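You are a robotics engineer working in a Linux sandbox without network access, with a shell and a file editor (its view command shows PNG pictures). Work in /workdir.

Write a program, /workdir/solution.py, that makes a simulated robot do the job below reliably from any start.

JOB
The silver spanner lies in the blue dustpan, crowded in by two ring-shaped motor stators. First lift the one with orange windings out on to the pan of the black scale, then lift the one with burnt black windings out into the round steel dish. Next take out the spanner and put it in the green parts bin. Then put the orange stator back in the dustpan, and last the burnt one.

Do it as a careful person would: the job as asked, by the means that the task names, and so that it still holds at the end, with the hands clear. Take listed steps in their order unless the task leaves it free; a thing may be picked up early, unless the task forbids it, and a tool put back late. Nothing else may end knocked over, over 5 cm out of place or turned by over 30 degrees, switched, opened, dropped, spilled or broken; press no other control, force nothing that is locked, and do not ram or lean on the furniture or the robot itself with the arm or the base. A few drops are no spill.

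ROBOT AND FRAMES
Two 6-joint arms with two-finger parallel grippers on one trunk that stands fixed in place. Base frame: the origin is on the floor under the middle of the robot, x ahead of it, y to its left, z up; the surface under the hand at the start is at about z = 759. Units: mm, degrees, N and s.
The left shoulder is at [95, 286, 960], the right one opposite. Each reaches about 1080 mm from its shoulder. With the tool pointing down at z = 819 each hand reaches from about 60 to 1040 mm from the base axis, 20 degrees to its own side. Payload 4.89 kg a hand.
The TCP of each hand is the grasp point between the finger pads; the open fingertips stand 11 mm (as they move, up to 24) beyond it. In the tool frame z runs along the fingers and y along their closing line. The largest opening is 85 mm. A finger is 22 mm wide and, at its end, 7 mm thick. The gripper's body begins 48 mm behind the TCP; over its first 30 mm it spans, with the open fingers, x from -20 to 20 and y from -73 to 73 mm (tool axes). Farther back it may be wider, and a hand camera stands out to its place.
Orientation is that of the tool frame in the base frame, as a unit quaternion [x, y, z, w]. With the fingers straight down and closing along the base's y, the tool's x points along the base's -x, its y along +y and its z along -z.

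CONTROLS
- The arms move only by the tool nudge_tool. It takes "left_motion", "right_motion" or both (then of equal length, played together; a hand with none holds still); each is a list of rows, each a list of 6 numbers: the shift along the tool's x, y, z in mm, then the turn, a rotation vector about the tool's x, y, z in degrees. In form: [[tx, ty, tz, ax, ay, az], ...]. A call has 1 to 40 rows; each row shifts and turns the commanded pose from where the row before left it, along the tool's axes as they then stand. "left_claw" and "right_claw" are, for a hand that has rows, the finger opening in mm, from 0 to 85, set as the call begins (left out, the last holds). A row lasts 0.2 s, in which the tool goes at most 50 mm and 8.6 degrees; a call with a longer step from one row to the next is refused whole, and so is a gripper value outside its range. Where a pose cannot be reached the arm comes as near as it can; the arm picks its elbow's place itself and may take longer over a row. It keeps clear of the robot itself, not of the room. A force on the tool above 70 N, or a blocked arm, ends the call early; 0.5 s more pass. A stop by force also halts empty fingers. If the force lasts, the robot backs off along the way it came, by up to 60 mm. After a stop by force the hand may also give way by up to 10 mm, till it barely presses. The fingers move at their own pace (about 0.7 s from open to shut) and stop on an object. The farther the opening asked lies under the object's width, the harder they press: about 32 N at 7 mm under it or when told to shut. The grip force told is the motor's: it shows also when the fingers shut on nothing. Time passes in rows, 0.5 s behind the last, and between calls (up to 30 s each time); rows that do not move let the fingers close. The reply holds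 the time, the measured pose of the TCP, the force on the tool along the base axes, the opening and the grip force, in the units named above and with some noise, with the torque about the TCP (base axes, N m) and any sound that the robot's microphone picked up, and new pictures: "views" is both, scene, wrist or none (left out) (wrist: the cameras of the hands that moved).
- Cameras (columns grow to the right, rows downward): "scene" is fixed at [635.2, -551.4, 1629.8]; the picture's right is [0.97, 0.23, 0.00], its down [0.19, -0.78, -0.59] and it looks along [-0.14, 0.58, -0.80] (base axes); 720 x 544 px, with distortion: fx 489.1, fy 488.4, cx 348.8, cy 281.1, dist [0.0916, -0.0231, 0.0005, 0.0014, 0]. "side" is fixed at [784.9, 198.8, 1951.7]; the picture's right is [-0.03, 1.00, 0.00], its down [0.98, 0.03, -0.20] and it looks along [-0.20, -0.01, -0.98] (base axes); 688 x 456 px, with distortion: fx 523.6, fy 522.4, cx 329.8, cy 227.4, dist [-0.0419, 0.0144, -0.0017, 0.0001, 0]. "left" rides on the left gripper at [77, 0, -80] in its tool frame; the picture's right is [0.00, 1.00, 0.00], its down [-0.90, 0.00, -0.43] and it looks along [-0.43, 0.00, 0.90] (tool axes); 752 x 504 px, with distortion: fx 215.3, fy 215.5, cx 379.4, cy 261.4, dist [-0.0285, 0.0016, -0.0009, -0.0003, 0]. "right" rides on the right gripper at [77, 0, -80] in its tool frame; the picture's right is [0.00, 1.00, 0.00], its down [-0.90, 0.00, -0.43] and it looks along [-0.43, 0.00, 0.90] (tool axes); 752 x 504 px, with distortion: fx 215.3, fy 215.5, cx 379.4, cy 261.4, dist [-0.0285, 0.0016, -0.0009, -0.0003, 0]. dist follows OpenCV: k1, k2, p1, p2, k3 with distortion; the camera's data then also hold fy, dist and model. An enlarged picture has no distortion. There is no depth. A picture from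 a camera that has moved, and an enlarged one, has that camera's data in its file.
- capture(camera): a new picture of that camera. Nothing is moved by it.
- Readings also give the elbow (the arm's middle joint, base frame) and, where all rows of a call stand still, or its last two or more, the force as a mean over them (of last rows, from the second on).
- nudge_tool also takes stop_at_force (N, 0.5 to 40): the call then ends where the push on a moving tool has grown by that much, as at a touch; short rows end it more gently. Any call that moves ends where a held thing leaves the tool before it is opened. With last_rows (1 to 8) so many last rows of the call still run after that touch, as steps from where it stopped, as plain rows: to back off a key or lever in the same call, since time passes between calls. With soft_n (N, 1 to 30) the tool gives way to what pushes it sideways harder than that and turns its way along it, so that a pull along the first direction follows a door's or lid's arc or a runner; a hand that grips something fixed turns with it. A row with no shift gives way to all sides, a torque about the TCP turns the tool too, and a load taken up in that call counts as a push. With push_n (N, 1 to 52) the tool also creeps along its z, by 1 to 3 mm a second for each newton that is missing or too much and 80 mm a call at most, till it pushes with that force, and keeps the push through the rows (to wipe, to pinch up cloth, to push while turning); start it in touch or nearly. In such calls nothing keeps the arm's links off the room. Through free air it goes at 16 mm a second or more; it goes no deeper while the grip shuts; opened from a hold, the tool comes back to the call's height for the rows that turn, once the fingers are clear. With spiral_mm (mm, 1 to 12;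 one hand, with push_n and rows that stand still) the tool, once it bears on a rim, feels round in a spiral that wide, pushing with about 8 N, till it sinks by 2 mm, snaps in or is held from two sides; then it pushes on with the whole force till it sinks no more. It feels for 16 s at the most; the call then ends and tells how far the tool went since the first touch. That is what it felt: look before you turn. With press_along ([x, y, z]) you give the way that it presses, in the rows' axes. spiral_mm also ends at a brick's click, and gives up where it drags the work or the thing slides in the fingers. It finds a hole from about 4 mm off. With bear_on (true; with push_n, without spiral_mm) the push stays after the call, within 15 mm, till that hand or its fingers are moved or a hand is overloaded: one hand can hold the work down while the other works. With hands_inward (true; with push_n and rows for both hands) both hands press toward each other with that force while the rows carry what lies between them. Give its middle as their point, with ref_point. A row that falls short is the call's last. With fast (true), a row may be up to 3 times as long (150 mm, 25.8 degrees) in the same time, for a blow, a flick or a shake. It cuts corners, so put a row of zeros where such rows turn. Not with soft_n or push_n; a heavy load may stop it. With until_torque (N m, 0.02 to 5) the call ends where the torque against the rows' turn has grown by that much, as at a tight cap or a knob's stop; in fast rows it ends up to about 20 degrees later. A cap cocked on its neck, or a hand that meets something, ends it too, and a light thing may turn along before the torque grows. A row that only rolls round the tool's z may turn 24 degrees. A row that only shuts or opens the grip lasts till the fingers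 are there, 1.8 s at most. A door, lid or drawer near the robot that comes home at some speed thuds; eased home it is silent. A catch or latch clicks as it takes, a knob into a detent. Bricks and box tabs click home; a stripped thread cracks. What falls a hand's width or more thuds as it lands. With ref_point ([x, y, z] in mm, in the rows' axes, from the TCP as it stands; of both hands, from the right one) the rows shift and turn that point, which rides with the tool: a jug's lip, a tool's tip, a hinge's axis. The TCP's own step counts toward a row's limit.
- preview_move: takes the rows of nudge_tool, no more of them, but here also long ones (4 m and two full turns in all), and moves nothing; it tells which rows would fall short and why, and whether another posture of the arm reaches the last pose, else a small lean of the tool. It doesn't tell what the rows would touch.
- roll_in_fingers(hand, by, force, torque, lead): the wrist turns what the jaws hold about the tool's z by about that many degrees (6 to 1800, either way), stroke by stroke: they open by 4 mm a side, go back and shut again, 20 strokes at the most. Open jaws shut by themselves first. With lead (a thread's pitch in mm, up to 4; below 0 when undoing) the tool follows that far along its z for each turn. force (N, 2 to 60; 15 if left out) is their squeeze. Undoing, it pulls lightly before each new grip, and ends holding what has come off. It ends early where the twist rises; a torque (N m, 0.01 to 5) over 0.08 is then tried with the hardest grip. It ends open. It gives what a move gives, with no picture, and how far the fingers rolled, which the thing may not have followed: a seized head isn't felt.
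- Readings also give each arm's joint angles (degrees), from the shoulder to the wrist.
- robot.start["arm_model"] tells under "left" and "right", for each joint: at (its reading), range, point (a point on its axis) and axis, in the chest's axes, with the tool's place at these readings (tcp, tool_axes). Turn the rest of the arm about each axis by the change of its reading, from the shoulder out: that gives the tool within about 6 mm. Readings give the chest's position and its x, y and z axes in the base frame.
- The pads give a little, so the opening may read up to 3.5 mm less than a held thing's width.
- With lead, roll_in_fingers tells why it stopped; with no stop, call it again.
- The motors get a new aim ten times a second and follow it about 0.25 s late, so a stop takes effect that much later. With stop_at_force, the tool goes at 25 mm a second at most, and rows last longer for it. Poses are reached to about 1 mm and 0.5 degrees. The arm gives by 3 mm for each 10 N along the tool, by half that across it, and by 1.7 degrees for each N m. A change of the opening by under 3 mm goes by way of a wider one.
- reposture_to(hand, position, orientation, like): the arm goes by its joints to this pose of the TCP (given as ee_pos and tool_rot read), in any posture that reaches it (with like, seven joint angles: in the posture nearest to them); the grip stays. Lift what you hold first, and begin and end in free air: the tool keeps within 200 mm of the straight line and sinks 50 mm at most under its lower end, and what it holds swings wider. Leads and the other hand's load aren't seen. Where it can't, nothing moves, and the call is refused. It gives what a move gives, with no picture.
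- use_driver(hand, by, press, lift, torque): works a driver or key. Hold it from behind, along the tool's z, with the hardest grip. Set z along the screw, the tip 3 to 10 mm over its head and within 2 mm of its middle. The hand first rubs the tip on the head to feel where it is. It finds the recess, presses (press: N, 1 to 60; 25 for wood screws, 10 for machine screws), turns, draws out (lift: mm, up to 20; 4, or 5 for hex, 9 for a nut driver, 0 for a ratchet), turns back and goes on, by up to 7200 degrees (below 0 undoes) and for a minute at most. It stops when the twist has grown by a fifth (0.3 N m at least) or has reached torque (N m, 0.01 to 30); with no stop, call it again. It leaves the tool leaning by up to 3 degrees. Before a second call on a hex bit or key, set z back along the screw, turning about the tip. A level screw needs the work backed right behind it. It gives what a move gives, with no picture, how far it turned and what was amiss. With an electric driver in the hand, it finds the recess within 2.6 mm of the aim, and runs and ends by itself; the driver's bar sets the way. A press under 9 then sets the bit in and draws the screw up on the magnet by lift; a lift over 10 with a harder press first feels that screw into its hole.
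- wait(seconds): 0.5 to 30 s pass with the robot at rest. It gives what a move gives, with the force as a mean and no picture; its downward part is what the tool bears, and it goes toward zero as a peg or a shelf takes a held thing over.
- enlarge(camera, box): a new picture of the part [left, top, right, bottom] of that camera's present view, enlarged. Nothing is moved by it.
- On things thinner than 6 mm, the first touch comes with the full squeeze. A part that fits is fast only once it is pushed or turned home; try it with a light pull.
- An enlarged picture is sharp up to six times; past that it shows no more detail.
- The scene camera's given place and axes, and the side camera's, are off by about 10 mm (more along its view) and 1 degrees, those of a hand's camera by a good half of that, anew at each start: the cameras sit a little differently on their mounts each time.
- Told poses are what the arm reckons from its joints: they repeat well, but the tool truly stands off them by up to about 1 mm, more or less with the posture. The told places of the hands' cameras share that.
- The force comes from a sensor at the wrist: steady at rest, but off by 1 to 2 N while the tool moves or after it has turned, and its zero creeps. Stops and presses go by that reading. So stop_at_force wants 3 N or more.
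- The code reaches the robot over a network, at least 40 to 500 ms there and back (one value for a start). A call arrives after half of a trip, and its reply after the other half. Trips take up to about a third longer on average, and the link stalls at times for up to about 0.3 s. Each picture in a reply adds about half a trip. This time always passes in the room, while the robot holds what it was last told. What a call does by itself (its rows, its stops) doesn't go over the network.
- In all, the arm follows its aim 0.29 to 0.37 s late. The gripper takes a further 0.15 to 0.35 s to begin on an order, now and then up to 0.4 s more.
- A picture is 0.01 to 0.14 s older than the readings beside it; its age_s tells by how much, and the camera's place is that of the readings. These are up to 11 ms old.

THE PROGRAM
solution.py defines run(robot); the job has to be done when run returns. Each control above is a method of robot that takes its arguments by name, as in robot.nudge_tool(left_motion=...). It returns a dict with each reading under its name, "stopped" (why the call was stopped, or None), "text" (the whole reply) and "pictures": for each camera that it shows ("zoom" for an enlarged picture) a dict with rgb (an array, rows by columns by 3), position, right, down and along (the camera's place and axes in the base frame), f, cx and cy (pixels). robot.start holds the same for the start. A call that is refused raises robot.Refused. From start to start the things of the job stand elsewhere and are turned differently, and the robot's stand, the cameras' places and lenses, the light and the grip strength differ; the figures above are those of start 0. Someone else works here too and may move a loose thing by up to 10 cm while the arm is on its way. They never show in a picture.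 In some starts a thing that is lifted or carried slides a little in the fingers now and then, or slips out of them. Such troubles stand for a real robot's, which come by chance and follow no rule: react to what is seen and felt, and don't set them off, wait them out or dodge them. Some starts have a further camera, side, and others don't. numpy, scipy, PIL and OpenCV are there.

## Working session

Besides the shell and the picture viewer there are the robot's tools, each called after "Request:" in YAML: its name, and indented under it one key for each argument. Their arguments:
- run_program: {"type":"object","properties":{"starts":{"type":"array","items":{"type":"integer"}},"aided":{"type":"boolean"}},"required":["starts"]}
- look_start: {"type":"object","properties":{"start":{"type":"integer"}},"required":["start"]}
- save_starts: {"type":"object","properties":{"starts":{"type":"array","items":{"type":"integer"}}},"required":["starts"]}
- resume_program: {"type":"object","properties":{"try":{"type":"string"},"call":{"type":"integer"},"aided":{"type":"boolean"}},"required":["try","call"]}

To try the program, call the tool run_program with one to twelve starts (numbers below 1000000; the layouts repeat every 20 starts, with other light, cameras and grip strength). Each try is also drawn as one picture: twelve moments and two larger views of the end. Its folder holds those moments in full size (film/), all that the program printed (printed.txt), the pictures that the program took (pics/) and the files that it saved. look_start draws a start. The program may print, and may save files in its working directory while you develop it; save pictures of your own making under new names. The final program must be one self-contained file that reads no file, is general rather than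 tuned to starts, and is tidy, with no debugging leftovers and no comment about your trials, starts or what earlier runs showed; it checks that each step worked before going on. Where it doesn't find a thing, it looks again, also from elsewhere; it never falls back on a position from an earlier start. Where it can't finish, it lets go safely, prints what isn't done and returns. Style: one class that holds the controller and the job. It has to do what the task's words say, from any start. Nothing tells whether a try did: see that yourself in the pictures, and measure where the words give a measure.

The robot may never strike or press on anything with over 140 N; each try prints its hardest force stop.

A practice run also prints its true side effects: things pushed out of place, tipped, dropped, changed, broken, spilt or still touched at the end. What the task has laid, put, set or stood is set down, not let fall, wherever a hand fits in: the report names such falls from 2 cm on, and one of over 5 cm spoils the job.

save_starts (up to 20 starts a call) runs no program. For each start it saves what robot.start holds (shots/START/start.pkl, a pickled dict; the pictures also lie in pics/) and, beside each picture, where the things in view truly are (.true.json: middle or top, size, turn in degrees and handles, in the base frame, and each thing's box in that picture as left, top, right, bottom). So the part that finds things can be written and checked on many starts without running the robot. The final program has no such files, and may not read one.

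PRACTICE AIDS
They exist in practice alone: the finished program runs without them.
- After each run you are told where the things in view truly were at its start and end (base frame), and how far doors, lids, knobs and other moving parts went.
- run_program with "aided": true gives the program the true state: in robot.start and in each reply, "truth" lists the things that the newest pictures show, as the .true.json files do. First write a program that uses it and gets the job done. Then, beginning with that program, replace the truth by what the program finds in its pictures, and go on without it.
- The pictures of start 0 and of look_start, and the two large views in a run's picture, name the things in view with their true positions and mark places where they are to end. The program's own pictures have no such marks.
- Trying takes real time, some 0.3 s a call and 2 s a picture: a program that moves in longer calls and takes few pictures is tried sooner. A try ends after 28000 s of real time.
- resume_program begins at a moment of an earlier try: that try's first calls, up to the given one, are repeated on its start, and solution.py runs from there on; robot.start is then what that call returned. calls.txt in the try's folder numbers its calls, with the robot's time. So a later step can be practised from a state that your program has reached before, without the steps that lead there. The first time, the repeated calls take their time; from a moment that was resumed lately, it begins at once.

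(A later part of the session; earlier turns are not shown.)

```bash
cd /workdir && ls -la . src dev view runs && wc -l src/* dev/*.py
```

```text
.:
total 44
drwxr-xr-x  9 agent agent 4096 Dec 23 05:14 .
drwxr-xr-x 22 root  root  4096 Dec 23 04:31 ..
drwxr-xr-x  2 agent agent 4096 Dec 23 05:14 dev
drwxr-xr-x  2 agent agent 4096 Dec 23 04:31 pics
drwxr-xr-x 14 agent agent 4096 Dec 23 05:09 runs
drwxr-xr-x 22 agent agent 4096 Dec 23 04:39 shots
-rw-r--r--  1 agent agent 2791 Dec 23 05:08 solution.py
drwxr-xr-x  2 agent agent 4096 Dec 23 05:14 src
drwxr-xr-x  3 agent agent 4096 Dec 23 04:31 start0
drwxr-xr-x  2 agent agent 4096 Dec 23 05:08 view

dev:
total 52
drwxr-xr-x 2 agent agent 4096 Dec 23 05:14 .
drwxr-xr-x 9 agent agent 4096 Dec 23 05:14 ..
-rw-r--r-- 1 agent agent 8546 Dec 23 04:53 aided1.py
-rw-r--r-- 1 agent agent 2132 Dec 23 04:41 base.py
-rw-r--r-- 1 agent agent 1982 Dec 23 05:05 baseq.py
-rw-r--r-- 1 agent agent 2493 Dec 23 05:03 cal2.py
-rw-r--r-- 1 agent agent 1933 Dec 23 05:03 calib.py
-rw-r--r-- 1 agent agent 2389 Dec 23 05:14 lib.py
-rw-r--r-- 1 agent agent 2332 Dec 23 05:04 meas.py
-rw-r--r-- 1 agent agent  797 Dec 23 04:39 mosaic.py
-rw-r--r-- 1 agent agent  785 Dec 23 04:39 truth_tab.py

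runs:
total 56
drwxr-xr-x 14 agent agent 4096 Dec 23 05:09 .
drwxr-xr-x  9 agent agent 4096 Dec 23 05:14 ..
drwxr-xr-x  4 agent agent 4096 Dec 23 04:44 002_start0
drwxr-xr-x  4 agent agent 4096 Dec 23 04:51 003_start0
drwxr-xr-x  4 agent agent 4096 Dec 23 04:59 004_start1
drwxr-xr-x  4 agent agent 4096 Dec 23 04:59 004_start13
drwxr-xr-x  4 agent agent 4096 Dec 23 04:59 004_start19
drwxr-xr-x  4 agent agent 4096 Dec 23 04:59 004_start2
drwxr-xr-x  4 agent agent 4096 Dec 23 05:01 004_start4
drwxr-xr-x  4 agent agent 4096 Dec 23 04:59 004_start6
drwxr-xr-x  4 agent agent 4096 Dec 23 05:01 004_start7
drwxr-xr-x  4 agent agent 4096 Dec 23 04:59 004_start9
drwxr-xr-x  4 agent agent 4096 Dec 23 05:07 005_start0
drwxr-xr-x  4 agent agent 4096 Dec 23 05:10 006_start0

src:
total 32
drwxr-xr-x 2 agent agent  4096 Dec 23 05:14 .
drwxr-xr-x 9 agent agent  4096 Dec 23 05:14 ..
-rw-r--r-- 1 agent agent  3457 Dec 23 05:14 p1_geom.py
-rw-r--r-- 1 agent agent  6874 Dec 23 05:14 p2_models.py
-rw-r--r-- 1 agent agent 10811 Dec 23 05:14 p3_vision.py

view:
total 22420
drwxr-xr-x 2 agent agent    4096 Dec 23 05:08 .
drwxr-xr-x 9 agent agent    4096 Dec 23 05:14 ..
-rw-r--r-- 1 agent agent 1808429 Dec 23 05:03 a.png
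-rw-r--r-- 1 agent agent 1576526 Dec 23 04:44 b.png
-rw-r--r-- 1 agent agent 1579401 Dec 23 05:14 c.png
-rw-r--r-- 1 agent agent 4271058 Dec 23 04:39 m_left.png
-rw-r--r-- 1 agent agent 4235693 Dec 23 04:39 m_right.png
-rw-r--r-- 1 agent agent 4755743 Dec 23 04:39 m_scene.png
-rw-r--r-- 1 agent agent 4710084 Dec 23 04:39 m_side.png
  111 src/p1_geom.py
  128 src/p2_models.py
  189 src/p3_vision.py
  143 dev/aided1.py
   37 dev/base.py
   37 dev/baseq.py
   49 dev/cal2.py
   34 dev/calib.py
   39 dev/lib.py
   34 dev/meas.py
   19 dev/mosaic.py
   13 dev/truth_tab.py
  833 total
```

```bash
cd /workdir && cat src/p1_geom.py src/p2_models.py src/p3_vision.py
```

```text
"""Clear a spanner out of a dustpan from between two motor stators, and put the stators back.

Every thing is found by laying a wire model of its edges over pictures from the hand cameras.
The same models, as sets of boxes, keep the hands clear of the things. Units: mm, degrees, N.
"""
import itertools
from types import SimpleNamespace as Record

import cv2
import numpy as np
from scipy import fft, ndimage
from scipy.optimize import least_squares
from scipy.spatial.transform import Rotation

BENCH = 759.0
X, Y, Z = np.eye(3)
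FINGERS_DOWN = np.diag([-1.0, 1.0, -1.0])


# ---------------------------------------------------------------- geometry

def unit(v):
    return v / np.maximum(np.linalg.norm(v, axis=-1, keepdims=True), 1e-9)


def wrap(angle, period=360.0):
    return (angle + period / 2) % period - period / 2


def turn(vector):
    """The rotation matrix of a rotation vector in degrees."""
    return cv2.Rodrigues(np.radians(np.asarray(vector, float)))[0]


def turn_vector(rot):
    return Rotation.from_matrix(rot).as_rotvec(degrees=True)


def heading(v):
    return float(np.degrees(np.arctan2(v[1], v[0])))


def slope(axis):
    """The angle between an axis and the vertical."""
    return float(np.degrees(np.arccos(min(1.0, abs(axis[2])))))


def pose(pos, rot=np.eye(3)):
    return Record(pos=np.array(pos, float), rot=np.array(rot, float))


def to_world(frame, points):
    return frame.pos + np.asarray(points, float) @ frame.rot.T


def to_local(frame, points):
    return (np.asarray(points, float) - frame.pos) @ frame.rot


def compose(frame, inner):
    return pose(to_world(frame, inner.pos), frame.rot @ inner.rot)


def relative(frame, other):
    return pose(to_local(frame, other.pos), frame.rot.T @ other.rot)


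def shifted(frame, offset):
    return pose(frame.pos + offset, frame.rot)


def box(xs, ys, zs, rot=np.eye(3)):
    """A box between the given bounds, then turned about the origin."""
    bounds = np.array([xs, ys, zs], float)
    return Record(pos=rot @ bounds.mean(1), rot=rot, half=abs(bounds[:, 1] - bounds[:, 0]) / 2)


def placed(frame, boxes):
    return [Record(half=b.half, **vars(compose(frame, b))) for b in boxes]


def corners(b):
    return to_world(b, np.array(list(itertools.product((-1, 1), repeat=3))) * b.half)


def distance_to(boxes, points):
    """The least signed distance from any of the points to any of the boxes."""
    least = np.inf
    centre = points.mean(0)
    radius = np.linalg.norm(points - centre, axis=1).max()
    for b in boxes:
        if np.linalg.norm(np.maximum(abs(to_local(b, centre)) - b.half, 0)) - radius < least:
            excess = abs(to_local(b, points)) - b.half
            least = min(least, (np.linalg.norm(np.maximum(excess, 0), axis=1) + np.minimum(excess.max(1), 0)).min())
    return float(least)


def hidden_by(boxes, eye, points, skin=4.0):
    """Which points have one of the boxes between them and the eye."""
    hidden = np.zeros(len(points), bool)
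    end = 1 - skin / np.linalg.norm(points - eye, axis=1)
    for b in boxes:
        start = to_local(b, eye)
        rays = to_local(b, points) - start
        rays[abs(rays) < 1e-9] = 1e-9
        core = np.maximum(b.half - 1.0, 0.3)
        first, second = (-core - start) / rays, (core - start) / rays
        enter, leave = np.minimum(first, second).max(1), np.maximum(first, second).min(1)
        hidden |= (enter < leave) & (enter < end) & (leave > 0)
    return hidden


# ---------------------------------------------------------------- shapes of the things and of the hand

def line(points, step, radius=0.0):
    """Edge samples (point, tangent, radius) along a polyline; with a radius, both flanks of a tube."""
    points = np.array(points, float)
    along = np.r_[0, np.cumsum(np.linalg.norm(np.diff(points, axis=0), axis=1))]
    count = max(1, round(along[-1] / step))
    at = (np.arange(count) + 0.5) * along[-1] / count
    piece = np.searchsorted(along, at) - 1
    tangents = unit(points[piece + 1] - points[piece])
    samples = points[piece] + tangents * (at - along[piece])[:, None]
    return np.vstack([np.column_stack([samples, tangents, np.full(count, r)]) for r in {radius, -radius}])


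def arc(x, y, z, r, start=0, end=360):
    angles = np.radians(np.linspace(start, end, 61))
    return np.column_stack([x + r * np.cos(angles), y + r * np.sin(angles), np.full(61, z)])


def rectangle(x0, x1, y0, y1, z):
    return [(x0, y0, z), (x1, y0, z), (x1, y1, z), (x0, y1, z), (x0, y0, z)]


def grid(xs, ys, z):
    return np.array([(x, y, z) for x in xs for y in ys], float)


def shape(edges, solids, patches, period, rest=0.0, loose=False):
    """edges: what shows as lines; solids: boxes; patches: (colour, points); period: turn after which it
    looks the same; rest: height of its origin over what it stands on; loose: it may lie in any attitude."""
    return Record(edges=np.vstack(edges), solids=solids, patches=patches, period=period, rest=rest, loose=loose)


def scale_shape():
    """x points away from the display."""
    outline = np.vstack([arc(88 * sx, 63 * sy, 18, 22, a, a + 90)
                         for sx, sy, a in ((1, 1, 0), (-1, 1, 90), (-1, -1, 180), (1, -1, 270))])
    return shape([line(np.vstack([outline, outline[:1]]), 7), line(rectangle(-98, -73, -30, 30, 18), 6)],
                 [box((-110, 110), (-85, 85), (0, 18))],
                 [("dark", grid(range(-55, 100, 25), range(-70, 71, 28), 18))], 360)


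def dustpan_shape():
    """y points along the handle; the origin is the middle of the floor."""
    edges = [line([(-122, 83, 48), (122, 83, 48)], 7), line([(-120, -133, 1), (120, -133, 1)], 7),
             line([(-120, -89, 3), (120, -89, 3)], 7), line([(0, 95, 42), (0, 200, 52)], 7, 11.5)]
    solids = [box((-122, 122), (-133, 83), (0, 3)), box((-123, 123), (74, 84), (0, 48)),
              box((-13, 13), (84, 150), (26, 60)), box((-13, 13), (150, 210), (36, 64))]
    for side in (-1, 1):
        edges.append(line([(122 * side, 83, 48), (122 * side, 31, 48), (121 * side, -125, 4)], 7))
        solids += [box((119 * side, 123 * side), (y0, y1), (0, top))
                   for y0, y1, top in ((0, 83, 48), (-45, 0, 37), (-90, -45, 24), (-125, -90, 12))]
    blue = np.vstack([grid(range(-100, 101, 40), (-70, -50, 55), 3), grid((0,), range(100, 200, 10), 48)])
    return shape(edges, solids, [("blue", blue), ("dark", grid(range(-100, 101, 20), (-110,), 1))], 360)


def dish_shape():
    solids = [box((-50, 50), (-50, 50), (0, 14))]
    for angle in range(0, 360, 20):
        solids += [box((66, 75), (-13, 13), (26, 42), turn(Z * angle)), box((59, 68), (-12, 12), (0, 26), turn(Z * angle))]
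    return shape([line(arc(0, 0, 42, 73), 5), line(arc(0, 0, 3, 58), 7)], solids, [], 0)


def bin_shape():
    """x points to the low, open end."""
    edges = [line([(115, -74, 124), (-116, -74, 124), (-116, 74, 124), (115, 74, 124)], 8),
             line(rectangle(-112, 90, -70, 70, 0), 10), line([(100, -70, 58), (100, 70, 58)], 10)]
    solids = [box((-112, 90), (-70, 70), (0, 3)), box((-117, -110), (-75, 75), (0, 125)), box((88, 102), (-70, 70), (0, 58))]
    for side in (-1, 1):
        edges += [line([(-112, 70 * side, 0), (-116, 74 * side, 124)], 10), line([(90, 70 * side, 0), (115, 74 * side, 124)], 10)]
        solids += [box((-117, 102), (68 * side, 74 * side), (0, 125)), box((102, 117), (68 * side, 74 * side), (70, 125))]
    return shape(edges, solids, [("green", grid(range(-90, 81, 34), (-45, 0, 45), 58))], 360)


def stator_shape():
    """A square stack with a ring of windings on either face; z runs through the bore."""
    edges, solids = [], []
    for quarter in (turn(Z * angle) for angle in (0, 90, 180, 270)):
        for z in (9, -9):
            rim = np.vstack([(36.4, -24, z), arc(0, 0, z, 43.6, 33.4, 56.6)])
            edges += [line(rim @ quarter.T, 3), line(arc(27.6, 27.6, z, 2.2) @ quarter.T, 2.5)]
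        solids += [box((22, 36.5), (-27, 27), (-9, 9), quarter), box((22, 43), (-9, 9), (-9, 9), quarter @ turn(Z * 45))]
    solids += [box((23, 31), (-12, 12), (-23, 23), turn(Z * angle)) for angle in range(0, 360, 45)]
    edges += [line(arc(0, 0, z, 27.7), 7, 4.6) for z in (16.5, -16.5)]
    return shape(edges, solids, [("warm", arc(0, 0, 16.5, 27.7)[::2])], 90, rest=23.4, loose=True)


def spanner_shape():
    """x points from the jaw to the ring."""
    edges = [line(arc(76, 0, 1, 10.3), 4), line(arc(76, 0, 1, 6.8), 4), line(arc(-73, 0, 1, 14.7, -125, 125), 4)]
    for side in (-1, 1):
        edges.append(line([(x, half * side, 1) for x, half in ((-60, 8.8), (-45, 7.2), (-9, 6.5), (48, 5.6), (64, 6.2))], 4))
    solids = [box((-60, 66), (-7, 7), (-2, 2)), box((-87, -60), (-14, 14), (-3, 1)), box((66, 87), (-10, 10), (-4, 1))]
    return shape(edges, solids, [], 360, rest=5.0, loose=True)


SHAPES = {"scale": scale_shape(), "dustpan": dustpan_shape(), "dish": dish_shape(), "bin": bin_shape(),
          "orange stator": stator_shape(), "burnt stator": stator_shape(), "spanner": spanner_shape()}


def fingertip(opening):
    """How far the fingertips stand beyond the TCP: they swing forward as they close."""
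    link = 57.2
    return 24.0 - link + np.sqrt(link ** 2 - (opening / 2 - 6) ** 2)


def hand_solids(opening):
    """The fingers (first eight boxes), the gripper's body and its camera, in the tool frame."""
    tip, gap = fingertip(opening), opening / 2
    boxes = []
    for side in (-1, 1):
        boxes += [box((-11, 11), (gap * side, (gap + 7) * side), (tip - 37, tip)),
                  box((-11, 11), (gap * side, (gap + 14) * side), (tip - 40, tip - 6)),
                  box((-19, 19), (gap * 0.8 * side, (gap + 20 + 0.12 * opening) * side), (tip - 62, tip - 38)),
                  box((-19, 19), (0, (62 + 0.12 * opening) * side), (-95, tip - 62))]
    return boxes + [box((-34, 34), (-38, 38), (-290, -92)), box((-55, -30), (-17, 17), (-120, -80)),
                    box((30, 96), (-15, 15), (-130, -82))]


def surface_points(boxes, step=11.0):
    """Points along the edges and across the faces of boxes."""
    points = []
    for b in boxes:
        cells = np.array(list(itertools.product(*(np.linspace(-1, 1, 2 + min(int(2 * h / step), 5)) for h in b.half))))
        points.append(to_world(b, cells[abs(cells).max(1) == 1] * b.half))
    return np.vstack(points)


# ---------------------------------------------------------------- vision

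def make_view(picture, mount=np.zeros(6), cover=()):
    """A picture with its camera. mount: how the camera sits off its told place; cover: boxes that ride with it."""
    told = pose(picture["position"], Rotation.from_matrix(
        np.column_stack([picture["right"], picture["down"], picture["along"]])).as_matrix())
    view = compose(told, pose(mount[:3], turn(mount[3:])))
    view.told, view.rgb = told, np.ascontiguousarray(picture["rgb"])
    view.focus = np.array([picture["f"], picture.get("fy", picture["f"])])
    view.centre = np.array([picture["cx"], picture["cy"]])
    view.lens = np.array(picture.get("dist", np.zeros(5)), float)
    view.clear = np.zeros(view.rgb.shape[:2], np.uint8)
    view.clear[2:-2, 2:-2] = 1
    for b in cover:
        points = surface_points([Record(pos=b.pos, rot=b.rot, half=b.half + 2)], 30)
        points = points[to_local(view, points)[:, 2] > 15]
        if len(points) > 2:
            cv2.fillConvexPoly(view.clear, cv2.convexHull(project(view, points).astype(np.int32)), 0)
    view.gain = 215 / max(np.percentile(view.rgb[::4, ::4].max(2)[view.clear[::4, ::4] > 0], 92), 90)
    view.edges = edge_field(view.rgb, view.gain)
    view.grain = max(0.7, 3 * np.sqrt(np.percentile(np.linalg.norm(view.edges[::4, ::4], axis=2), 30)))
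    return view


def project(view, points):
    local = to_local(view, points)
    depth = np.maximum(local[..., 2], 1.0)
    x, y = local[..., 0] / depth, local[..., 1] / depth
    k1, k2, p1, p2, k3 = view.lens[:5]
    r2 = np.minimum(x * x + y * y, 6.0)
    radial = 1 + r2 * (k1 + r2 * (k2 + r2 * k3))
    bent = np.stack([x * radial + 2 * p1 * x * y + p2 * (r2 + 2 * x * x),
                     y * radial + 2 * p2 * x * y + p1 * (r2 + 2 * y * y)], -1)
    return np.clip(bent * view.focus + view.centre, -5000, 5000).astype(np.float32)


def sample(image, pixels, method=cv2.INTER_LINEAR):
    """The image's values at a list or a table of pixels; zero outside it."""
    table = pixels.reshape(len(pixels), -1, 2)
    return cv2.remap(image, table, None, method).reshape(pixels.shape[:-1] + image.shape[2:])


def edge_field(rgb, gain):
    """Per pixel, the squared colour gradient as a vector at twice its angle, so that its sign drops out."""
    lab = cv2.GaussianBlur(cv2.cvtColor(np.clip(rgb * np.float32(gain / 255), 0, 1), cv2.COLOR_RGB2Lab), (0, 0), 0.8)
    dx, dy = (cv2.Sobel(lab, cv2.CV_32F, i, 1 - i, scale=1 / 8) for i in (1, 0))
    return np.dstack([(dx * dx - dy * dy).sum(2), 2 * (dx * dy).sum(2)])


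def colour_mask(colour, rgb, gain):
    r, g, b = np.moveaxis(rgb * np.float32(gain), -1, 0)
    if colour == "dark":
        return (np.maximum(r, b) < 105) & (b - r < 35) & (g - r < 20)
    if colour == "blue":
        return b - r > 0.25 * (b + 15)
    if colour == "felt":
        return b - np.maximum(r, g) > 0.56 * (b + 10)
    if colour == "green":
        return g - np.maximum(r, b) > 0.13 * (g + 15)
    if colour == "warm":
        return (r - b > 0.28 * (r + 12)) & (r > g)
    return (r - g > 0.3 * r) & (r - b > 0.45 * r) & (r > 95)


def level_map(view, area, z, cell):
    """The picture laid on the level z, rows along x and columns along y, and where it shows that level."""
    xs, ys = np.meshgrid(np.arange(area[0], area[1], cell), np.arange(area[2], area[3], cell), indexing="ij")
    pixels = project(view, np.dstack([xs, ys, np.full(xs.shape, z)]))
    stride = np.median(np.linalg.norm(np.diff(pixels[::8], axis=1), axis=2))
    image = cv2.GaussianBlur(view.rgb, (0, 0), min(0.4 * stride, 5)) if stride > 1.5 else view.rgb
    return sample(image, pixels), sample(view.clear, pixels, cv2.INTER_NEAREST)


def search(model, views, area, z, cell, count=6):
    """The likeliest poses of a model that lies level with its origin at height z, within the area."""
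    radius = np.linalg.norm(model.edges[:, :2], axis=1).max() + cell * 3
    pad = int(radius / cell)
    wide = (area[0] - pad * cell, area[1] + pad * cell, area[2] - pad * cell, area[3] + pad * cell)
    edges = model.edges[(abs(model.edges[:, 5]) < 0.5) & (model.edges[:, 2] > -1)]
    points = edges[:, :3] + np.cross(edges[:, 3:6], Z) * edges[:, 6:]
    normals = np.exp(-2j * np.arctan2(edges[:, 3], -edges[:, 4])) / len(edges)
    band = max(8.0, 4 * cell)
    layers = []
    for key in np.unique(np.round(points[:, 2] / band)):
        chosen = np.round(points[:, 2] / band) == key
        layers.append((None, points[chosen], normals[chosen]))
    layers += [(colour, spots, np.full(len(spots), 0.35 / len(spots) / len(model.patches))) for colour, spots in model.patches]
    spectra = []
    for colour, spots, _ in layers:
        total, seen = 0, 0
        for view in views:
            rgb, clear = level_map(view, wide, z + spots[:, 2].mean(), cell)
            if colour:
                evidence = colour_mask(colour, rgb, view.gain).astype(np.float32)
            else:
                field = edge_field(rgb, view.gain)
                power = np.linalg.norm(field, axis=2)
                evidence = (-field[..., 0] + 1j * field[..., 1]) / (0.5 * power + 0.7 * cv2.GaussianBlur(power, (0, 0), 2.5) + 2)
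            clear = cv2.erode(clear, np.ones((5, 5), np.uint8))
            total, seen = total + evidence * clear, seen + clear
        rows, columns = total.shape
        size = (fft.next_fast_len(rows), fft.next_fast_len(columns))
        spectra.append(fft.fft2((total / np.maximum(seen, 1)).astype(np.complex64), size))
    best, best_yaw = np.full(size, -np.inf), np.zeros(size)
    for yaw in np.linspace(0, model.period, max(1, int(np.radians(model.period) * radius / cell / 2.2)), endpoint=False):
        total = 0
        for (colour, spots, weights), spectrum in zip(layers, spectra):
            cells = np.round(spots @ turn(Z * yaw).T / cell).astype(int)
            kernel = np.zeros(size, np.complex64)
            np.add.at(kernel, (-cells[:, 0], -cells[:, 1]), weights * (1 if colour else np.exp(-2j * np.radians(yaw))))
            total = total + spectrum * fft.fft2(kernel)
        score = fft.ifft2(total).real
        best_yaw[score > best] = yaw
        best = np.maximum(best, score)
    best, best_yaw = best[pad:rows - pad, pad:columns - pad], best_yaw[pad:rows - pad, pad:columns - pad]
    peaks = np.argwhere(best == ndimage.maximum_filter(best, 5))
    peaks = peaks[np.argsort(-best[tuple(peaks.T)])[:count]]
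    return [pose([area[0] + i * cell, area[2] + j * cell, z], turn(Z * best_yaw[i, j])) for i, j in peaks]


def match_edges(view, points, tangents, radii, reach):
    """For each edge sample: its normal across the line of sight, how far along it the picture has a like edge
    (within about the reach), and how plain that edge is, from 0 to 1."""
    normals = unit(np.cross(tangents, points - view.pos))
    points = points + normals * radii[:, None]
    pixel = np.linalg.norm(points - view.pos, axis=1).mean() / view.focus[0]
    reach = max(reach, 0.8 * pixel)
    steps = np.linspace(-2 * reach, 2 * reach, 2 * int(np.clip(3 * reach / pixel, 6, 40)) + 1)
    run = project(view, points + tangents) - project(view, points)
    across = 2 * np.arctan2(run[:, 0], -run[:, 1])
    field = sample(view.edges, project(view, points[:, None] + steps[:, None] * normals[:, None]))
    along = field[..., 0] * np.cos(across)[:, None] + field[..., 1] * np.sin(across)[:, None]
    strength = np.sqrt(np.maximum(along, 0))
    before, here, after = strength[:, :-2], strength[:, 1:-1], strength[:, 2:]
    aligned = (along > 0.75 * np.linalg.norm(field, axis=2))[:, 1:-1]
    plain = ((here > before) & (here >= after) & aligned) * here ** 2 / (here ** 2 + view.grain ** 2)
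    plain = plain * np.exp(-0.5 * (steps[1:-1] / reach) ** 2)
    pick = (np.arange(len(points)), (plain * here ** 0.25).argmax(1))
    bend = np.minimum(before[pick] - 2 * here[pick] + after[pick], -1e-6)
    offsets = steps[1:-1][pick[1]] + np.clip((before[pick] - after[pick]) / (2 * bend), -0.5, 0.5) * (steps[1] - steps[0])
    return normals, offsets, plain[pick]


def visible_edges(model, frame, view, others):
    points = to_world(frame, model.edges[:, :3])
    shown = sample(view.clear, project(view, points), cv2.INTER_NEAREST) > 0
    flanks = points + unit(np.cross(model.edges[:, 3:6] @ frame.rot.T, points - view.pos)) * model.edges[:, 6:] * 1.4
    return model.edges[shown & ~hidden_by(placed(frame, model.solids) + list(others), view.pos, flanks)]


def fit(model, frame, views, others=(), level=True, reach=6.0):
    """Draw a model on to the edges in the views. A level fit keeps its height and tilt. The result has a
    quality (the share of its visible edges that the pictures bear out) and how much of it was visible."""
    frame = pose(frame.pos, frame.rot)
    lever = np.linalg.norm(model.edges[:, :3], axis=1).mean()
    free = np.array([1, 1, not level, not level, not level, model.period > 0], bool)
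    reaches = [r for r in (10, 6, 6, 4, 4, 2.5, 2.5, 1.6, 1.2, 1.0, 1.0) if r <= reach]
    for index, reach in enumerate(reaches):
        if index % 3 == 0:
            shown = [(view, visible_edges(model, frame, view, others)) for view in views]
            shown = [(view, edges) for view, edges in shown if len(edges) > 5]
        if not shown:
            return Record(quality=0.0, share=0.0, **vars(frame))
        rows, offsets, plain = [], [], []
        for view, edges in shown:
            points = to_world(frame, edges[:, :3])
            normals, offset, weight = match_edges(view, points, edges[:, 3:6] @ frame.rot.T, edges[:, 6], reach)
            rows.append(np.hstack([normals, np.cross(points - frame.pos, normals) / lever])[:, free])
            offsets.append(offset)
            plain.append(weight)
        rows, offsets, plain = np.vstack(rows), np.concatenate(offsets), np.concatenate(plain)
        step, weights = np.zeros(6), plain
        for _ in range(3):
            step[free] = np.linalg.solve(rows.T @ (rows * weights[:, None]) + 0.1 * np.eye(free.sum()), rows.T @ (offsets * weights))
            weights = plain / (1 + ((offsets - rows @ step[free]) / (0.5 * reach)) ** 2)
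        frame = pose(frame.pos + step[:3], turn(np.degrees(step[3:] / lever)) @ frame.rot)
    return Record(quality=float(plain.mean()), share=max(len(edges) for _, edges in shown) / len(model.edges), **vars(frame))


def colour_share(colour, points, views, others=()):
    """The share of the visible points that have this colour."""
    hits = []
    for view in views:
        pixels = project(view, points)
        shown = (sample(view.clear, pixels, cv2.INTER_NEAREST) > 0) & ~hidden_by(others, view.pos, points)
        hits += list(colour_mask(colour, sample(view.rgb, pixels), view.gain)[shown])
    return float(np.mean(hits)) if hits else 0.0
```

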